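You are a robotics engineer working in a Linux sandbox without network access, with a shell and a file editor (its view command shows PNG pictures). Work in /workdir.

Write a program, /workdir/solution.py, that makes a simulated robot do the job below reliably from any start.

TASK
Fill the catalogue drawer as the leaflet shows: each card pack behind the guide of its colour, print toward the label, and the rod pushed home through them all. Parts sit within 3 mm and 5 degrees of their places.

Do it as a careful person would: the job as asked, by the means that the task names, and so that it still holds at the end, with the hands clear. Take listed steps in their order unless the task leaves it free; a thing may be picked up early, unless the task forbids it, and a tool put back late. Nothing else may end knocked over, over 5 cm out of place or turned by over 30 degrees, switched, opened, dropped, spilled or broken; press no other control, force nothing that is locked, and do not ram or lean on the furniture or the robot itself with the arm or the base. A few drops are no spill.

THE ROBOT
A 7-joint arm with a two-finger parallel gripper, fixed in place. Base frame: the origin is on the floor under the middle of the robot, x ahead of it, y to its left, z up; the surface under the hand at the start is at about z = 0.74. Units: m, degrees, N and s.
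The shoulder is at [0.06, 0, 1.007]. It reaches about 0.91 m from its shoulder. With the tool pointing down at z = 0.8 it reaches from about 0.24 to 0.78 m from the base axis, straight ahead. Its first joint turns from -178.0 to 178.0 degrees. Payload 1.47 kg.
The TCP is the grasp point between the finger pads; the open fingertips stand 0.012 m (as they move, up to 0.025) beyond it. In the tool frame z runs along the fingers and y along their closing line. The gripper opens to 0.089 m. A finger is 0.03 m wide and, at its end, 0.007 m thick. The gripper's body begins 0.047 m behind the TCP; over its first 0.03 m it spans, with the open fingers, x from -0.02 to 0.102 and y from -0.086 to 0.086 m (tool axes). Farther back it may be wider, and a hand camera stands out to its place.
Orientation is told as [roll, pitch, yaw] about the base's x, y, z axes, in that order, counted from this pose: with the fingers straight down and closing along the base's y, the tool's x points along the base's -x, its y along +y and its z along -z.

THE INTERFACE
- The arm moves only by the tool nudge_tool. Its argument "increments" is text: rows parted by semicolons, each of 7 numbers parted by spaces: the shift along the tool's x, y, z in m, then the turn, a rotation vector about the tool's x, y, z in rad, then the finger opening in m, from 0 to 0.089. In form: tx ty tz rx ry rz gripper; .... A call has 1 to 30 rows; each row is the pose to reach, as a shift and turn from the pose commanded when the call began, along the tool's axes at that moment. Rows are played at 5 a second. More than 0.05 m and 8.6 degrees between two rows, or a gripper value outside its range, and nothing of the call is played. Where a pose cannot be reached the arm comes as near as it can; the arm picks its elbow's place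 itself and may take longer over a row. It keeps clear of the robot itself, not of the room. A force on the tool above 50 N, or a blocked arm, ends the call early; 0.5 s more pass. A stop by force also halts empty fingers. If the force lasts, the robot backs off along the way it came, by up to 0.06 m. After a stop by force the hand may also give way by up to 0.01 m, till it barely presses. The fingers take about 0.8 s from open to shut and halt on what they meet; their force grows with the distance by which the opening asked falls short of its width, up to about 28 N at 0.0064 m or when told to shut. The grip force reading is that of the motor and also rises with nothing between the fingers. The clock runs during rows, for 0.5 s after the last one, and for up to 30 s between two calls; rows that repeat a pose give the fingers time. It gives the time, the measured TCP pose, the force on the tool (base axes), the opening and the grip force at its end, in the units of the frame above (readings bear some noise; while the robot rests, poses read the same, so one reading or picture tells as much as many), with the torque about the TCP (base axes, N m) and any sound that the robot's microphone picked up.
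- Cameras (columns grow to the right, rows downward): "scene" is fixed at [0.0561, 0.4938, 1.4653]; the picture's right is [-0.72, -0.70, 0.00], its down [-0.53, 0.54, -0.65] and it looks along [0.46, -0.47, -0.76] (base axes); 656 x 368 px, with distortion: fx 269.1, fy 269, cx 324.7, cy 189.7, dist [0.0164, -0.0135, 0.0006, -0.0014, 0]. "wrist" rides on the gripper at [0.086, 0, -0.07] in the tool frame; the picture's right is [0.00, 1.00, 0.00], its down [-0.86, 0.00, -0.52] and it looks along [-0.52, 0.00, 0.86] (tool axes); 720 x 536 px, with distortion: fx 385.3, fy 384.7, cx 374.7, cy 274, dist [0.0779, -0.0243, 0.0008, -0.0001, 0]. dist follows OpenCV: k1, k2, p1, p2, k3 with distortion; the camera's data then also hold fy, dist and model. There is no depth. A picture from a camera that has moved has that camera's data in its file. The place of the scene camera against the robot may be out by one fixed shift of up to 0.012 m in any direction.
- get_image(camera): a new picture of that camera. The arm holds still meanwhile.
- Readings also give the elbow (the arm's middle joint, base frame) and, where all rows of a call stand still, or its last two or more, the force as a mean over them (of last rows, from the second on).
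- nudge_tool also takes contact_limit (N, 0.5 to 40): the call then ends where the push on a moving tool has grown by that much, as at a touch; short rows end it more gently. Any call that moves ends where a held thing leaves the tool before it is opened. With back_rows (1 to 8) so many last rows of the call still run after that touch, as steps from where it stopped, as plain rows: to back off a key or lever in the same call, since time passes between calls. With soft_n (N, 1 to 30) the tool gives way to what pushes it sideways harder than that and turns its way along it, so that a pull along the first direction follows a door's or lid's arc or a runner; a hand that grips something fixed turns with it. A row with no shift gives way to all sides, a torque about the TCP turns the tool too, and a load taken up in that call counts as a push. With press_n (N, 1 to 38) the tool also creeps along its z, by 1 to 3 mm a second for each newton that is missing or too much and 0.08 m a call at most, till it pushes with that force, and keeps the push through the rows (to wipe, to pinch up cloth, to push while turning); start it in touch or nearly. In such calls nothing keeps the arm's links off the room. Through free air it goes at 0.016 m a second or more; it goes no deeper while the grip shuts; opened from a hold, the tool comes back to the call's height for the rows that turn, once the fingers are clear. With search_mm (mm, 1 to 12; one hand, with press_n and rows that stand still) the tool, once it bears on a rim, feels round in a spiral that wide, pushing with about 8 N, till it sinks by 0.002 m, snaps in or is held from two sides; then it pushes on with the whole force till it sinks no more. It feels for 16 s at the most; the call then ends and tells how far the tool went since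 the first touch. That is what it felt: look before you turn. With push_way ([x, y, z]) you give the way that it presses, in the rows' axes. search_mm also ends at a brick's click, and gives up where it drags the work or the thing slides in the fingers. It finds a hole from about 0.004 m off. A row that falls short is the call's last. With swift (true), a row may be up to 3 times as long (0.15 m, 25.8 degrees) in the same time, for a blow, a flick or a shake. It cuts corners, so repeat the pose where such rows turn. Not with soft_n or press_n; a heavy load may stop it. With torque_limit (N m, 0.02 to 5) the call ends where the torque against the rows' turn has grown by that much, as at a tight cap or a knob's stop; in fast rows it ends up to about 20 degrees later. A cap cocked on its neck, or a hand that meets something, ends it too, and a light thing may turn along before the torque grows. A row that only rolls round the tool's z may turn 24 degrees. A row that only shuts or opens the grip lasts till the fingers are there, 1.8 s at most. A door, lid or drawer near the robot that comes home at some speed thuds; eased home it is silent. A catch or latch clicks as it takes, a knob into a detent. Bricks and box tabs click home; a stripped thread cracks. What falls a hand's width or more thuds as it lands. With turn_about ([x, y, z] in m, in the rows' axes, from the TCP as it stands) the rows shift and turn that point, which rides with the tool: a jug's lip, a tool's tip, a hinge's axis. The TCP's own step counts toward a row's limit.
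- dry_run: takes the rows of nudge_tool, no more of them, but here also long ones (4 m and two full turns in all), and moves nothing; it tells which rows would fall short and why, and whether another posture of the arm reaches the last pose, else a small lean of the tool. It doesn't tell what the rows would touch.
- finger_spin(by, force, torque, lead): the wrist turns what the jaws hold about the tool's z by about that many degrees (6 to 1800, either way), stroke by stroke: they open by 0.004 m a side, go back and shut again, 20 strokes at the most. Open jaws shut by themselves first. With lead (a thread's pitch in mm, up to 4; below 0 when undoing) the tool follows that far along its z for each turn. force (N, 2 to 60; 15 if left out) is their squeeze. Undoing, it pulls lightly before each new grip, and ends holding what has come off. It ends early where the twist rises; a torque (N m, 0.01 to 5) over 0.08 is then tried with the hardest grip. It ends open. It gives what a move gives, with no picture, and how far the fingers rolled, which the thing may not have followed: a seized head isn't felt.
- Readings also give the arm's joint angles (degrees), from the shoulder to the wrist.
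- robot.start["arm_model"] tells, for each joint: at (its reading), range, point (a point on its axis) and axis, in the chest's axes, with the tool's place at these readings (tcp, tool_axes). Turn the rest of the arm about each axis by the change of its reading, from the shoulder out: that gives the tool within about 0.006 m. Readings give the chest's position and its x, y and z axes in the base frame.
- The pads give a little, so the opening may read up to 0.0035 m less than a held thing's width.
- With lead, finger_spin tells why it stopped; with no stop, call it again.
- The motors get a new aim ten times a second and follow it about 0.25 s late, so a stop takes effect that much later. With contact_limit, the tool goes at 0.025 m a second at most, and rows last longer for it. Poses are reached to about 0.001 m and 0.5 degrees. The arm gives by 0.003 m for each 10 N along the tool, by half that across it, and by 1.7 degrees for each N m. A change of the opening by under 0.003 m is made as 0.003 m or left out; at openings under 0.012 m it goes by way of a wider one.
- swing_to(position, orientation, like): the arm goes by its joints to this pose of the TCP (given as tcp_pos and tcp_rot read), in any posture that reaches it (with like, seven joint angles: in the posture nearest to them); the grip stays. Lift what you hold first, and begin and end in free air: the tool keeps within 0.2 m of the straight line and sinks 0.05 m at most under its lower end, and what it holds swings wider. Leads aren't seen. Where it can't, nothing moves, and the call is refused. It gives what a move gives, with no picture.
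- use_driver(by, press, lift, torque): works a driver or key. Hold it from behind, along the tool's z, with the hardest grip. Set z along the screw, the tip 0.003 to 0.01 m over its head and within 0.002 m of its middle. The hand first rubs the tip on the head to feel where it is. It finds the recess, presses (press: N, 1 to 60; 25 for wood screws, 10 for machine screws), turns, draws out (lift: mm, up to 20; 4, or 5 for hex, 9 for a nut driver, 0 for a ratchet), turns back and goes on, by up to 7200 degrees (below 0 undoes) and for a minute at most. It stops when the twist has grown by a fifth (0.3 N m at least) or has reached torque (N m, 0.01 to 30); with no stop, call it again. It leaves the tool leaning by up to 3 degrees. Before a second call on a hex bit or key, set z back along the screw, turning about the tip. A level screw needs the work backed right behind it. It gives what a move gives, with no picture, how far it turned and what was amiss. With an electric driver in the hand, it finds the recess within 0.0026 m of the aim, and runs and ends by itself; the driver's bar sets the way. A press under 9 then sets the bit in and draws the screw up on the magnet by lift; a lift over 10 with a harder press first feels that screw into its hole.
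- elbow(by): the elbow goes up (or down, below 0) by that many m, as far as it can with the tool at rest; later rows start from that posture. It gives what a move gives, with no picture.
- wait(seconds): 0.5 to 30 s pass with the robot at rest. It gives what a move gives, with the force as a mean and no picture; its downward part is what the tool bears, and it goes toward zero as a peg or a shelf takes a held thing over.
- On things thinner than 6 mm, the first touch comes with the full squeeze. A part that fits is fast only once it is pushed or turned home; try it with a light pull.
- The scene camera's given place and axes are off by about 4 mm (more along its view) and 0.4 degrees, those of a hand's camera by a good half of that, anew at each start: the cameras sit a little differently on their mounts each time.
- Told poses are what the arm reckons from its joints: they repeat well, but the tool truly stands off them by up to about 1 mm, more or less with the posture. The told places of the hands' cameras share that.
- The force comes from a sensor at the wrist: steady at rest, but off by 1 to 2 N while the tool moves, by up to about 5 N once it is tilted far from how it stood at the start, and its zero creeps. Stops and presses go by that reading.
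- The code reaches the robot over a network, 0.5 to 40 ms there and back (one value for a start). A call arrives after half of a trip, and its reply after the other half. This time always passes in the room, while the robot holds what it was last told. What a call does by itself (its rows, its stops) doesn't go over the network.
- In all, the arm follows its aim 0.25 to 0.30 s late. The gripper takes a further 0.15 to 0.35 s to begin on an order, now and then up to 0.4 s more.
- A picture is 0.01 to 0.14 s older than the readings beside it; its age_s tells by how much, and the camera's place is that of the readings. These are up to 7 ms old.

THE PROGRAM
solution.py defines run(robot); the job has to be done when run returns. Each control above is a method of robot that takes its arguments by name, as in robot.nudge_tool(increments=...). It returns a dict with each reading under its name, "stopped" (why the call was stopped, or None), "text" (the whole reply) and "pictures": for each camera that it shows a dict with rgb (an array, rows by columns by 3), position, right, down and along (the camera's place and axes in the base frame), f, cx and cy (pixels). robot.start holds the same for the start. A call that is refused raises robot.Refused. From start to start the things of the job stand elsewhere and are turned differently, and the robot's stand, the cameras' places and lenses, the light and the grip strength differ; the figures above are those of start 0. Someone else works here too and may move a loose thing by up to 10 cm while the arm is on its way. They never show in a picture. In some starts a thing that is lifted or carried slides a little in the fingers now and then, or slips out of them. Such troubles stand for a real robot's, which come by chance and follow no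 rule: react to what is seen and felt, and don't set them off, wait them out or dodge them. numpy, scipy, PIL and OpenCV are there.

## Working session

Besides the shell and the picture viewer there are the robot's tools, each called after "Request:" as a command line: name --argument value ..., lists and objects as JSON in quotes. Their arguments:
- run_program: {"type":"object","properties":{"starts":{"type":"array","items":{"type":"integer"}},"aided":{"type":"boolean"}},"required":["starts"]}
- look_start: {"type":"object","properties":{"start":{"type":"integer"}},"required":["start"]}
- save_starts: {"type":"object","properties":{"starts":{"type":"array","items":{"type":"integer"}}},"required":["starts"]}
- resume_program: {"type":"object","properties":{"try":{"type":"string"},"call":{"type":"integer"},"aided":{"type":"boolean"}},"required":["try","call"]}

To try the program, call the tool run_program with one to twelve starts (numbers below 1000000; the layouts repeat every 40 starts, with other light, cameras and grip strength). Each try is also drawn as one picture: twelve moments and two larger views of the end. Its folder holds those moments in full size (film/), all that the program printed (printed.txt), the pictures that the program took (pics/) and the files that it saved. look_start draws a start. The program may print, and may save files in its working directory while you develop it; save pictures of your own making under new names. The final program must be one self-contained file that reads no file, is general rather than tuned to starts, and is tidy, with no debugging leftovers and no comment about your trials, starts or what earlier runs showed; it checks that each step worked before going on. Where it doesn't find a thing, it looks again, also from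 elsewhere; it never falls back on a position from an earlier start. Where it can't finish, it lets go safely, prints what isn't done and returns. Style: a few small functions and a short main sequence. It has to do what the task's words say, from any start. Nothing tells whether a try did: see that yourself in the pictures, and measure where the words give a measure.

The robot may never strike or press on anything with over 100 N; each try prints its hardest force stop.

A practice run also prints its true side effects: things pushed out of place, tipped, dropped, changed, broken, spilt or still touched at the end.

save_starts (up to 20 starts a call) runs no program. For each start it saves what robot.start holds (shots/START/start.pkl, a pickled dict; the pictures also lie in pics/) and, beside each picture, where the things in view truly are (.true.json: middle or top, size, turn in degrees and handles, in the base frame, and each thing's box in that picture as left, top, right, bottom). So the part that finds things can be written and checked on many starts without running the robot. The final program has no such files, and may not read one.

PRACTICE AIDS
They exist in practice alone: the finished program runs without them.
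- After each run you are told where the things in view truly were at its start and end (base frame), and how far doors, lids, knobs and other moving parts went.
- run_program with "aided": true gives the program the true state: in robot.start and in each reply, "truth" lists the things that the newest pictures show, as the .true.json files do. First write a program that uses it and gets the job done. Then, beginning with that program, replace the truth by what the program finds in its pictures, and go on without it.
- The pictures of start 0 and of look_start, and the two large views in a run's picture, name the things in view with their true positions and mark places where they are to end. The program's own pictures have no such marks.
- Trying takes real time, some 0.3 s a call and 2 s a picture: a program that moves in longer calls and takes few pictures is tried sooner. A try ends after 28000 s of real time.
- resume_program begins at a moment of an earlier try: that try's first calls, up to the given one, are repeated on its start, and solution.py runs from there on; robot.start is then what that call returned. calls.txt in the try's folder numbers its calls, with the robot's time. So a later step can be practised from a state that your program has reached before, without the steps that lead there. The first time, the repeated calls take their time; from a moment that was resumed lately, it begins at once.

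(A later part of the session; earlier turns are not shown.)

View /workdir/tmp/a.png

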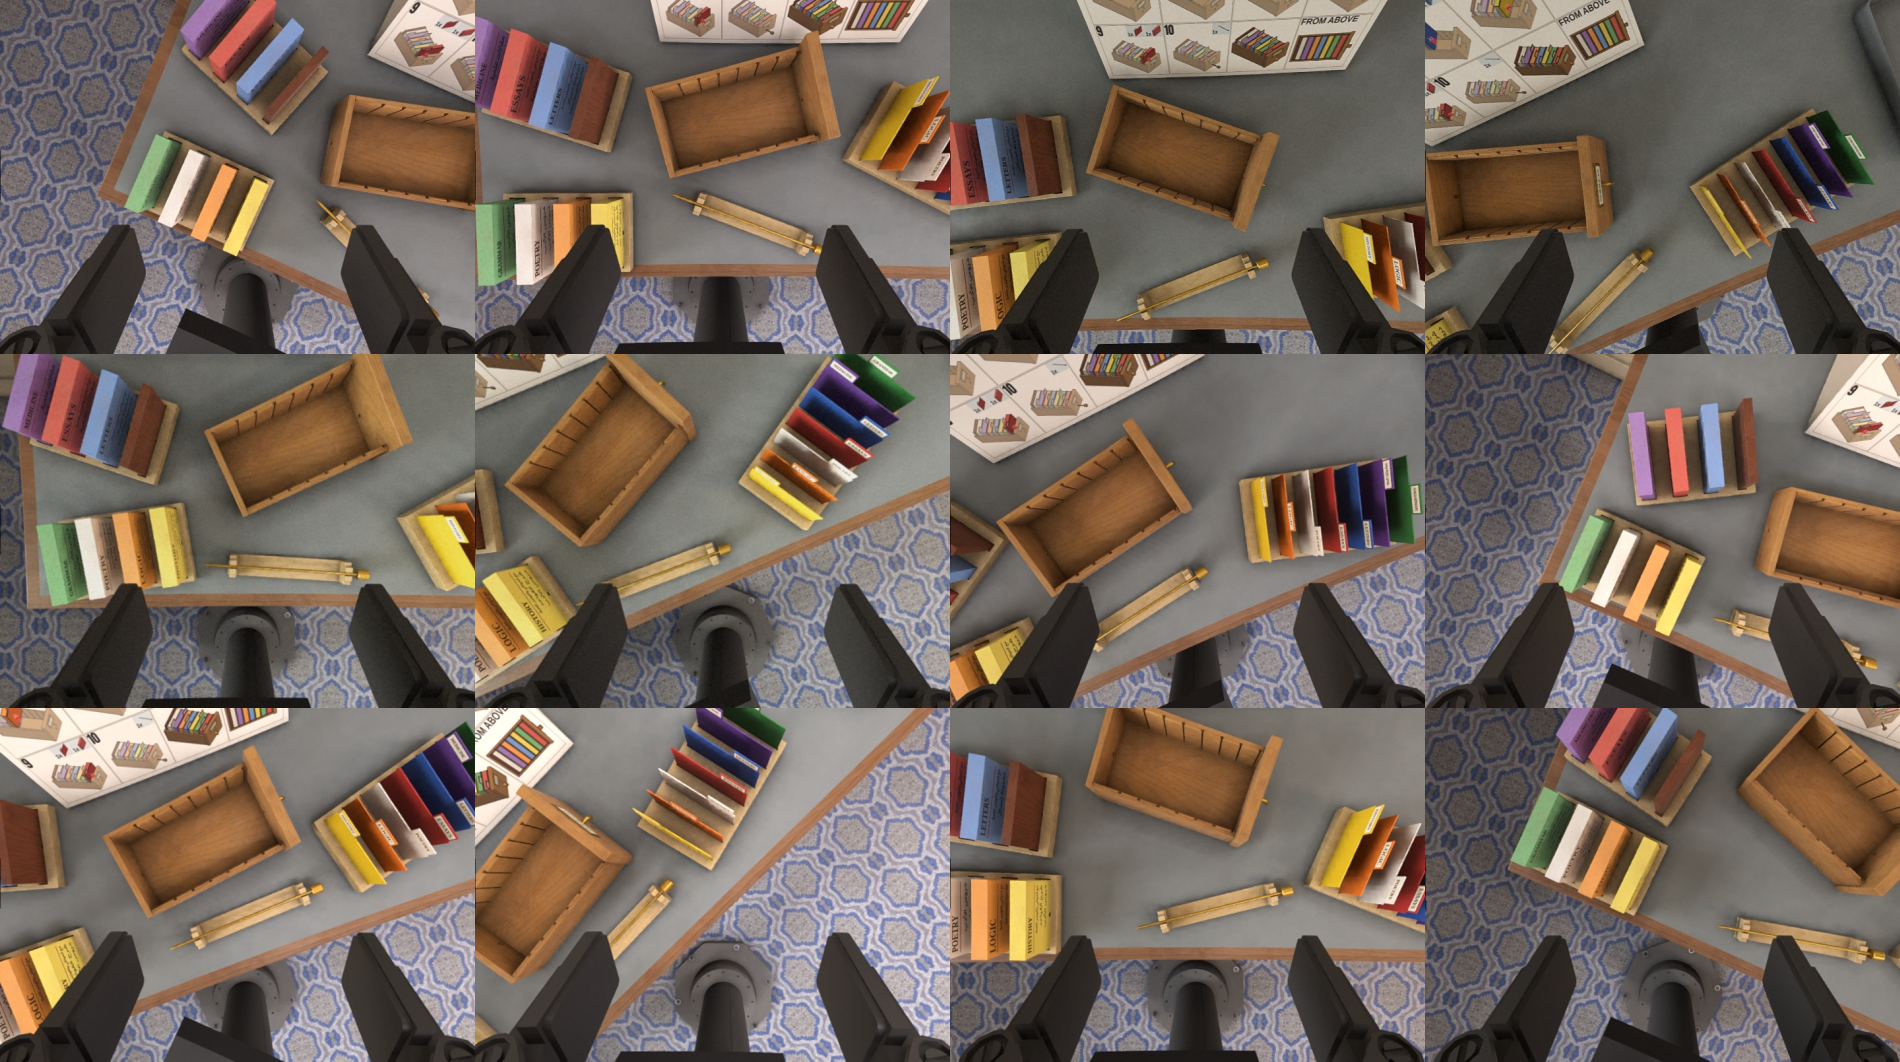

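```bash
cd /workdir/tmp; cat > data.py <<'E'
import glob,json,cv2,numpy as np
def pic(f):
    j=json.load(open(f[:-3]+'json')); j['rgb']=cv2.imread(f)[:,:,::-1].copy(); return j
def pics(run): return [pic(f) for f in sorted(glob.glob(f'/workdir/runs/{run}/pics/*_wrist.png'))]
def truth(s): return json.load(open(f'/workdir/shots/{s}/pics/000_scene.true.json'))['things']
NAMES=['drawer']+[k+' '+c for c in ['red','green','yellow','blue','orange','purple','white'] for k in ('guide','pack')]+['follower']
S12=[3,4,7,8,11,13,16,18,26,29,37,38]
def proj(j,X):
    R=np.array([j['right'],j['down'],j['along']]); K=np.array([[j['f'],0,j['cx']],[0,j['fy'],j['cy']],[0,0,1]])
    return cv2.projectPoints((np.array(X,float).reshape(-1,3)-j['position'])@R.T,np.zeros(3),np.zeros(3),K,np.array(j['dist'],float))[0][:,0]
E
cat > col.py <<'E'
from data import *
import collections
out=collections.defaultdict(list)
src=[(s,j) for s in S12 for j in pics(f'008_start{s}')[1:]]+[(s,pic(f'/workdir/shots/{s}/pics/000_wrist.png')) for s in range(40)]
for s,j in src:
    th=truth(s); im=cv2.blur(j['rgb'],(3,3)).astype(np.float32)/255
    for n,t in zip(NAMES,th):
        c=np.array(t['centre']); a=np.radians(t['yaw']); u=np.array([np.cos(a),np.sin(a),0]); v=np.array([-u[1],u[0],0])
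        if n=='drawer': pts=[('floor',np.r_[c[:2],0.754]),('front',np.r_[c[:2],0.834]+0.117*u),('table',np.r_[c[:2],0.74]+0.17*u+0.09*v)]
        elif 'guide' in n:
            d=np.array(j['position'])-c; k=abs(d@u)/d[2]
            pts=[(n,np.r_[c[:2],0.81])] if 0.25<k<0.8 else []
        else: pts=[(n,np.r_[c[:2],0.821])]
        for m,X in pts:
            if (X-j['position'])@np.array(j['along'])<0.7*np.linalg.norm(X-j['position']): continue
            x,y=proj(j,X)[0]
            if 5<x<715 and 5<y<340: out[m].append(im[int(y),int(x)])
for m,v in out.items():
    h=cv2.cvtColor(np.array(v)[None],cv2.COLOR_RGB2HSV)[0]; h[:,0]=(h[:,0]+40)%360-40
    print('%-13s'%m,len(v),*[np.percentile(h[:,i],[3,15,50,85,97]).round(0 if i==0 else 2) for i in range(3)])
E
python3 col.py
```

```text
pack red      44 [5. 6. 7. 9. 9.] [0.49 0.51 0.58 0.58 0.59] [0.66 0.71 0.81 0.89 0.95]
pack green    38 [ 98. 101. 107. 126. 129.] [0.27 0.27 0.29 0.31 0.32] [0.6  0.64 0.69 0.76 0.8 ]
pack blue     44 [215. 216. 219. 222. 223.] [0.27 0.29 0.31 0.4  0.42] [0.62 0.69 0.75 0.84 0.96]
pack orange   35 [27. 28. 30. 31. 33.] [0.54 0.55 0.59 0.63 0.64] [0.79 0.84 0.91 1.   1.  ]
pack purple   34 [260. 264. 283. 292. 295.] [0.25 0.26 0.29 0.32 0.33] [0.55 0.61 0.69 0.78 0.81]
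pack white    40 [ 25.  29.  40.  95. 164.] [0.01 0.02 0.09 0.13 0.15] [0.76 0.83 0.89 1.   1.  ]
floor         103 [26. 27. 29. 31. 32.] [0.51 0.54 0.59 0.63 0.65] [0.44 0.51 0.58 0.66 0.74]
pack yellow   33 [44. 47. 50. 54. 57.] [0.48 0.49 0.53 0.57 0.59] [0.77 0.83 0.91 0.98 1.  ]
follower      53 [13. 15. 16. 17. 19.] [0.38 0.45 0.54 0.59 0.61] [0.33 0.37 0.44 0.48 0.51]
front         65 [27. 28. 30. 31. 34.] [0.47 0.5  0.56 0.58 0.6 ] [0.53 0.6  0.65 0.73 0.8 ]
table         69 [ 20.  29.  60. 189. 204.] [0.02 0.03 0.07 0.13 0.6 ] [0.3  0.39 0.46 0.53 0.71]
guide yellow  43 [31. 35. 44. 49. 54.] [0.73 0.79 0.84 0.88 0.9 ] [0.41 0.45 0.65 0.89 1.  ]
guide orange  36 [20. 20. 23. 24. 26.] [0.67 0.75 0.82 0.87 0.88] [0.4  0.47 0.55 0.7  0.74]
guide white   24 [18. 19. 22. 25. 27.] [0.17 0.22 0.3  0.36 0.45] [0.32 0.35 0.42 0.5  0.57]
guide green   32 [109. 113. 120. 130. 132.] [0.42 0.45 0.49 0.52 0.53] [0.17 0.23 0.27 0.32 0.41]
guide blue    24 [220. 222. 224. 226. 229.] [0.52 0.57 0.63 0.67 0.69] [0.22 0.29 0.33 0.48 0.54]
guide purple  34 [260. 262. 270. 276. 278.] [0.48 0.49 0.53 0.56 0.57] [0.19 0.2  0.28 0.35 0.42]
guide red     26 [2. 3. 4. 5. 6.] [0.64 0.67 0.72 0.75 0.76] [0.3  0.35 0.43 0.48 0.52]
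```

```bash
cd /workdir; ls; ls tmp runs; cat solution.py
```

```text
pics
runs
shots
solution.py
start0
tmp
runs:
002_start1
004_start0
005_start0
006_start0
007_start0
008_start11
008_start13
008_start16
008_start18
008_start26
008_start29
008_start3
008_start37
008_start38
008_start4
008_start7
008_start8

tmp:
a.png
b.png
ba.py
ba0.pkl
col.py
data.py
kin.py
lib0.py
m1.py
m_scene_0.png
m_scene_10.png
m_wrist_0.png
m_wrist_10.png
meas.py
mont.py
mp.py
reach.py
tab.py
import numpy as np
from scipy.spatial.transform import Rotation as Rot
R0=np.diag([-1.,1,-1])
def rpy(r,p,y): return Rot.from_euler('xyz',[r,p,y],degrees=True).as_matrix()@R0
def ori(h,l): return rpy(0,l,180+h)
def run(robot):
    st=robot.start
    S=dict(p=np.array(st['tcp_pos']),h=-180*np.sign(st['joint angles'][6]),l=0)
    def go(p,h,l,g=0.089):
        p=np.array(p,float); n=int(np.ceil(max(np.linalg.norm(p-S['p'])/0.045,np.hypot(h-S['h'],l-S['l'])/8,1)))
        Ra=ori(S['h'],S['l']); rows=[]
        for t in np.arange(1,n+1)/n:
            rows.append(np.r_[Ra.T@(p-S['p'])*t,Rot.from_matrix(Ra.T@ori(S['h']+(h-S['h'])*t,S['l']+(l-S['l'])*t)).as_rotvec(),g])
        r=robot.nudge_tool(increments=';'.join(' '.join('%.5f'%v for v in x) for x in rows))
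        S.update(p=p,h=h,l=l)
        if r['stopped'] or np.linalg.norm(p-r['tcp_pos'])>0.003: print('short',p.round(2),h,l,r['tcp_pos'],r['joint angles'],r['stopped']); S['p']=np.array(r['tcp_pos'])
    def look(t,h,l,dist):
        R=ori(h,l); cam=np.array(t)-dist*R@np.array([-0.517,0,0.856]); go(cam-R@np.array([0.086,0,-0.07]),h,l); robot.get_image(camera='wrist')
    az=np.degrees(np.arctan2(*S['p'][1::-1]))
    go(np.r_[S['p'][:2],1.1],(S['h']+az)/2,0); go(np.r_[S['p'][:2],1.1],az,0); robot.elbow(by=0.2)
    for a in (-48,-24,0,24,48)[::1 if az<0 else -1]:
        go([0.5*np.cos(np.radians(a)),0.5*np.sin(np.radians(a)),1.12],a,28); robot.get_image(camera='wrist')
    th=st['truth']; th=th['things'] if isinstance(th,dict) else th
    d=[t for t in th if t['name']=='catalogue drawer'][0]; h=(d['yaw']+90+90-np.degrees(np.arctan2(d['centre'][1],d['centre'][0])))%180-90+np.degrees(np.arctan2(d['centre'][1],d['centre'][0]))
    for dh in (-65,0,65): look(np.r_[d['centre'][:2],0.8],h+dh,20,0.31)
    for name in ('card pack','guide card'):
        t=[t for t in th if t['name']==name][0]; c=np.array(t['centre']); a=np.degrees(np.arctan2(c[1],c[0])); h=(t['yaw']+180-a)%180-90+a
        look(np.r_[c[:2],0.82],h,20,0.24)
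```

```bash
cd /workdir/tmp; for f in lib0.py kin.py meas.py data.py mp.py; do echo "## $f"; cat $f; done
```

```text
## lib0.py
import numpy as np, cv2, pickle
from scipy.spatial.transform import Rotation as Rot
R0=np.diag([-1.,1,-1])
def rpy(r,p,y): return Rot.from_euler('xyz',[r,p,y],degrees=True).as_matrix()@R0
class Arm:
    def __init__(s,robot):
        s.r=robot; s.last=robot.start; s.sync(); s.grip=0.089
    def sync(s):
        s.p=np.array(s.last['tcp_pos'],float); s.R=rpy(*s.last['tcp_rot'])
    def rows(s,p,R,g,step=0.04,ang=8):
        d=s.R.T@(np.array(p)-s.p); w=Rot.from_matrix(s.R.T@R).as_rotvec()
        n=int(max(1,np.ceil(np.linalg.norm(d)/step),np.ceil(np.degrees(np.linalg.norm(w))/ang)))
        return [np.r_[d*i/n,w*i/n,g] for i in range(1,n+1)]
    def go(s,p,R=None,g=None,step=0.04,**kw):
        R=s.R if R is None else R
        g=s.grip if g is None else g
        rows=s.rows(p,R,g,step)
        if len(rows)>30:
            r=rows[len(rows)//2]
            s.go(s.p+s.R@r[:3],s.R@Rot.from_rotvec(r[3:6]).as_matrix(),g,step,**kw)
            return s.go(p,R,g,step,**kw)
        s.last=s.r.nudge_tool(increments='; '.join(' '.join('%.5f'%v for v in r) for r in rows),**kw)
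        s.grip=g
        s.p=np.array(p,float); s.R=R
        e=np.linalg.norm(s.p-s.last['tcp_pos'])
        print('go',np.round(p,4),'->',s.last['tcp_pos'],s.last['tcp_rot'],'F',s.last['force'],'w',s.last['width'],'t',s.last['time_s'],s.last['stopped'],s.last['joint angles'],list(s.last.get('pictures',{})))
        if s.last['stopped'] or e>0.004: print(s.last['text']); s.sync()
        return s.last
    def look(s,target,dist,yaw,tilt):
        # camera axis tilted 'tilt' degrees from straight down, heading yaw
        R=rpy(0,-(tilt-31.1),yaw)
        along=R@np.array([-0.517,0,0.856])
        cam=np.array(target)-dist*along
        s.go(cam-R@np.array([0.086,0,-0.07]),R)
        return s.r.get_image(camera='wrist')
## kin.py
import numpy as np, pickle
from scipy.spatial.transform import Rotation as Rot
R0=np.diag([-1.,1,-1])
def rpy(r,p,y): return Rot.from_euler('xyz',[r,p,y],degrees=True).as_matrix()@R0
class Kin:
    def __init__(s,st):
        m=st['arm_model']; s.at=np.radians(m['at']); s.rng=np.radians(m['range']); o=np.array(st['chest position'])
        s.pt=np.array(m['point'])+o; s.ax=np.array(m['axis']); s.ax/=np.linalg.norm(s.ax,axis=1)[:,None]; s.tcp=np.array(m['tcp'])+o; s.Rt=np.array(m['tool_axes']).T
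    def fk(s,q):
        Rs=Rot.from_rotvec(s.ax*(q-s.at)[:,None]).as_matrix(); R=np.eye(3); t=np.zeros(3); P=[];A=[]
        for i in range(7):
            P.append(R@s.pt[i]+t); A.append(R@s.ax[i]); t=t+R@(s.pt[i]-Rs[i]@s.pt[i]); R=R@Rs[i]
        return R@s.tcp+t,R@s.Rt,np.array(P),np.array(A)
    def ik(s,p,R,q):
        q=np.array(q,float)
        for it in range(60):
            pp,RR,P,A=s.fk(q); e=np.r_[p-pp,0.3*Rot.from_matrix(R@RR.T).as_rotvec()]
            if np.linalg.norm(e)<3e-4: return q
            J=np.vstack([np.cross(A,pp-P).T,0.3*A.T]); d=J.T@np.linalg.solve(J@J.T+1e-4*np.eye(6),e)
            q=np.clip(q+d*min(1,0.4/abs(d).max()),s.rng[:,0]+0.05,s.rng[:,1]-0.05)
        return None
if __name__=='__main__':
    st=pickle.load(open('/workdir/shots/0/start.pkl','rb')); k=Kin(st)
    print(np.array([pickle.load(open(f'/workdir/shots/{s}/start.pkl','rb'))['pictures']['scene']['position'] for s in range(40)]).round(2).tolist())
    q0=np.radians([0,0,0,110,0,70,0]); print(k.fk(q0)[0],k.fk(q0)[2].round(3))
    for pitch in (-20,0,10,20,31):
      for z in (0.77,0.83,0.9,1.0,1.1,1.2,1.25):
        ok=[r for r in np.arange(0.15,1.0,0.01) if k.ik(np.array([r,0,z]),rpy(0,pitch,180),q0) is not None]
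        print((pitch,z,round(min(ok),2).item(),round(max(ok),2).item()) if ok else None,end=' ')
      print()
## meas.py
import cv2,numpy as np,pickle
B=pickle.load(open('/workdir/tmp/ba0.pkl','rb'))
def V(n,run='005'):
    f=f'runs/{run}_start0/pics/{n:03d}_wrist.png'; v=dict(B[f]); v['im']=cv2.imread('/workdir/'+f); return v
def proj(v,X):
    c=(np.asarray(X,float).reshape(-1,3)-v['p'])@v['R']; x=c[:,0]/c[:,2]; y=c[:,1]/c[:,2]; r=x*x+y*y; k1,k2,p1,p2,k3=v['D']
    q=1+k1*r+k2*r*r
    return np.c_[(x*q+2*p1*x*y+p2*(r+2*x*x))*v['K'][0,0]+v['K'][0,2],(y*q+p1*(r+2*y*y)+2*p2*x*y)*v['K'][1,1]+v['K'][1,2]]
def frame(x,y,yaw):
    a=np.radians(yaw); T=np.eye(4); T[:2,:2]=[[np.cos(a),-np.sin(a)],[np.sin(a),np.cos(a)]]; T[:3,3]=[x,y,0.74]; return T
def rect(v,T,axis,val,ur,vr,s=5,step=10,gain=1.3):
    ua,va={'z':(0,1),'y':(0,2),'x':(1,2)}[axis]
    u=np.arange(ur[0],ur[1],1/s); w=np.arange(vr[1],vr[0],-1/s); U,W=np.meshgrid(u,w)
    P=np.full(U.shape+(3,),float(val)); P[...,ua]=U; P[...,va]=W
    px=proj(v,P.reshape(-1,3)/1e3@T[:3,:3].T+T[:3,3]).reshape(U.shape+(2,)).astype(np.float32)
    im=cv2.remap(v['im'],px[...,0],px[...,1],cv2.INTER_CUBIC); im=np.clip(im*gain,0,255).astype(np.uint8)
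    ov=im.copy()
    for t in range(int(np.ceil(ur[0]/step))*step,int(ur[1]),step):
        x=int(round((t-ur[0])*s)); cv2.line(ov,(x,0),(x,im.shape[0]),(255,255,0),1)
    for t in range(int(np.ceil(vr[0]/step))*step,int(vr[1]),step):
        y=int(round((vr[1]-t)*s)); cv2.line(ov,(0,y),(im.shape[1],y),(255,255,0),1)
    im=cv2.addWeighted(im,0.75,ov,0.25,0)
    for t in range(int(np.ceil(ur[0]/step))*step,int(ur[1]),step): cv2.putText(im,str(t),(int((t-ur[0])*s)+1,10),0,0.35,(255,255,255),1)
    for t in range(int(np.ceil(vr[0]/step))*step,int(vr[1]),step): cv2.putText(im,str(t),(0,int((vr[1]-t)*s)-1),0,0.35,(255,255,255),1)
    return im
def stack(rows):
    rs=[]
    for r in rows:
        h=max(i.shape[0] for i in r); rs.append(np.hstack([cv2.copyMakeBorder(i,0,h-i.shape[0]+3,0,3,0) for i in r]))
    w=max(i.shape[1] for i in rs); return np.vstack([cv2.copyMakeBorder(i,0,0,0,w-i.shape[1],0) for i in rs])
def ray(v,px):
    n=cv2.undistortPoints(np.array([[px]],float),v['K'],v['D'])[0,0]; d=v['R']@np.r_[n,1]; return d/np.linalg.norm(d)
def tri(obs,T=np.eye(4)):
    A=np.zeros((3,3)); b=np.zeros(3)
    for v,px in obs:
        d=ray(v,px); M=np.eye(3)-np.outer(d,d); A+=M; b+=M@v['p']
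    X=np.linalg.solve(A,b); return ((X-T[:3,3])@T[:3,:3]*1e3).round(1)
def sweep(views,T,u,w,zs):
    out=[]
    for z in zs:
        U,W=np.meshgrid(np.linspace(*u,60),np.linspace(*w,60)); P=np.c_[U.ravel(),W.ravel(),np.full(U.size,z)]/1e3@T[:3,:3].T+T[:3,3]
        S=[]
        for v in views:
            px=proj(v,P).astype(np.float32).reshape(60,60,2); g=cv2.remap(v['im'],px[...,0],px[...,1],cv2.INTER_CUBIC).astype(float).mean(2); g=cv2.GaussianBlur(g,(0,0),1)-cv2.GaussianBlur(g,(0,0),5); S.append(g.ravel()/np.linalg.norm(g))
        S=np.array(S); C=S@S.T; out.append((C.sum()-len(S))/(len(S)**2-len(S)))
    return zs[int(np.argmax(out))],round(max(out),2)
## data.py
import glob,json,cv2,numpy as np
def pic(f):
    j=json.load(open(f[:-3]+'json')); j['rgb']=cv2.imread(f)[:,:,::-1].copy(); return j
def pics(run): return [pic(f) for f in sorted(glob.glob(f'/workdir/runs/{run}/pics/*_wrist.png'))]
def truth(s): return json.load(open(f'/workdir/shots/{s}/pics/000_scene.true.json'))['things']
NAMES=['drawer']+[k+' '+c for c in ['red','green','yellow','blue','orange','purple','white'] for k in ('guide','pack')]+['follower']
S12=[3,4,7,8,11,13,16,18,26,29,37,38]
def proj(j,X):
    R=np.array([j['right'],j['down'],j['along']]); K=np.array([[j['f'],0,j['cx']],[0,j['fy'],j['cy']],[0,0,1]])
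    return cv2.projectPoints((np.array(X,float).reshape(-1,3)-j['position'])@R.T,np.zeros(3),np.zeros(3),K,np.array(j['dist'],float))[0][:,0]
## mp.py
import sys,cv2,numpy as np,glob
# usage: mp.py out ncols scale files...
out=sys.argv[1]; n=int(sys.argv[2]); sc=float(sys.argv[3]); ims=[]
for f in sys.argv[4:]:
    im=cv2.imread(f); im=cv2.resize(im,None,fx=sc,fy=sc,interpolation=cv2.INTER_CUBIC if sc>1 else cv2.INTER_AREA)
    cv2.putText(im,f.split('/')[-1][:-4],(5,20),0,0.6,(0,0,255),2); ims.append(im)
h=max(i.shape[0] for i in ims); w=max(i.shape[1] for i in ims)
ims=[cv2.copyMakeBorder(i,0,h-i.shape[0],0,w-i.shape[1],0) for i in ims]
while len(ims)%n: ims.append(ims[0]*0)
cv2.imwrite(out,np.vstack([np.hstack(ims[i:i+n]) for i in range(0,len(ims),n)]))
```

View /workdir/start0/pics/000_scene.png

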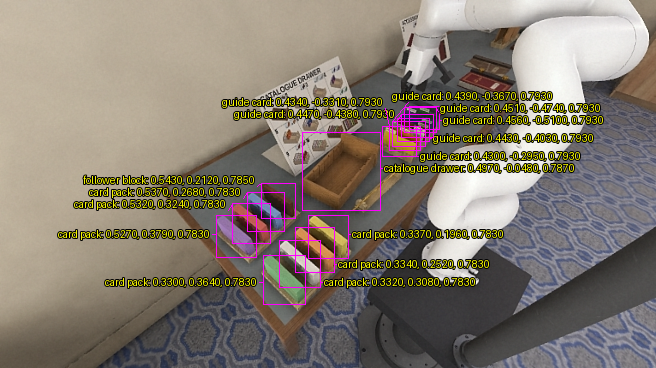

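```bash
cd /workdir; ls runs/008_start3/pics | head -30; python tmp/mp.py tmp/a.png 3 0.75 runs/008_start3/pics/*_wrist.png; cat shots/3/pics/000_scene.true.json | head -c 1500
```

```text
000_scene.json
000_scene.png
000_wrist.json
000_wrist.png
006_wrist.json
006_wrist.png
008_wrist.json
008_wrist.png
011_wrist.json
011_wrist.png
013_wrist.json
013_wrist.png
015_wrist.json
015_wrist.png
018_wrist.json
018_wrist.png
020_wrist.json
020_wrist.png
023_wrist.json
023_wrist.png
025_wrist.json
025_wrist.png
028_wrist.json
028_wrist.png
{"time_s": 0.0, "things": [{"name": "catalogue drawer", "centre": [0.63, -0.039, 0.787], "size": [0.289, 0.156, 0.094], "yaw": -75.0, "tilt": 0, "foot_top_z": [0.74, 0.834], "box": [436, 182, 540, 263]}, {"name": "guide card", "centre": [0.561, -0.371, 0.793], "size": [0.002, 0.134, 0.094], "yaw": -118.0, "tilt": 1, "foot_top_z": [0.746, 0.84], "box": [488, 310, 562, 343]}, {"name": "card pack", "centre": [0.678, 0.31, 0.783], "size": [0.024, 0.125, 0.075], "yaw": -108.0, "tilt": 0, "foot_top_z": [0.746, 0.821], "box": [438, 145, 474, 159]}, {"name": "guide card", "centre": [0.511, -0.467, 0.793], "size": [0.002, 0.134, 0.094], "yaw": -118.0, "tilt": 1, "foot_top_z": [0.746, 0.84], "box": [487, 357, 570, 394]}, {"name": "card pack", "centre": [0.421, 0.357, 0.783], "size": [0.024, 0.125, 0.075], "yaw": -90.0, "tilt": 0, "foot_top_z": [0.746, 0.821], "box": [381, 142, 412, 157]}, {"name": "guide card", "centre": [0.612, -0.276, 0.793], "size": [0.002, 0.134, 0.094], "yaw": -118.0, "tilt": 1, "foot_top_z": [0.746, 0.84], "box": [488, 274, 558, 302]}, {"name": "card pack", "centre": [0.421, 0.189, 0.783], "size": [0.024, 0.125, 0.075], "yaw": -90.0, "tilt": 0, "foot_top_z": [0.746, 0.821], "box": [389, 167, 425, 183]}, {"name": "guide card", "centre":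 [0.544, -0.403, 0.793], "size": [0.002, 0.134, 0.094], "yaw": -118.0, "tilt": 1, "foot_top_z": [0.746, 0.84], "box": [488, 324, 564, 359]}, {"name": "card pack", "centre": [0.66, 0.257, 0.783], "size": [0.024, 0.125, 0.075], "yaw":
```

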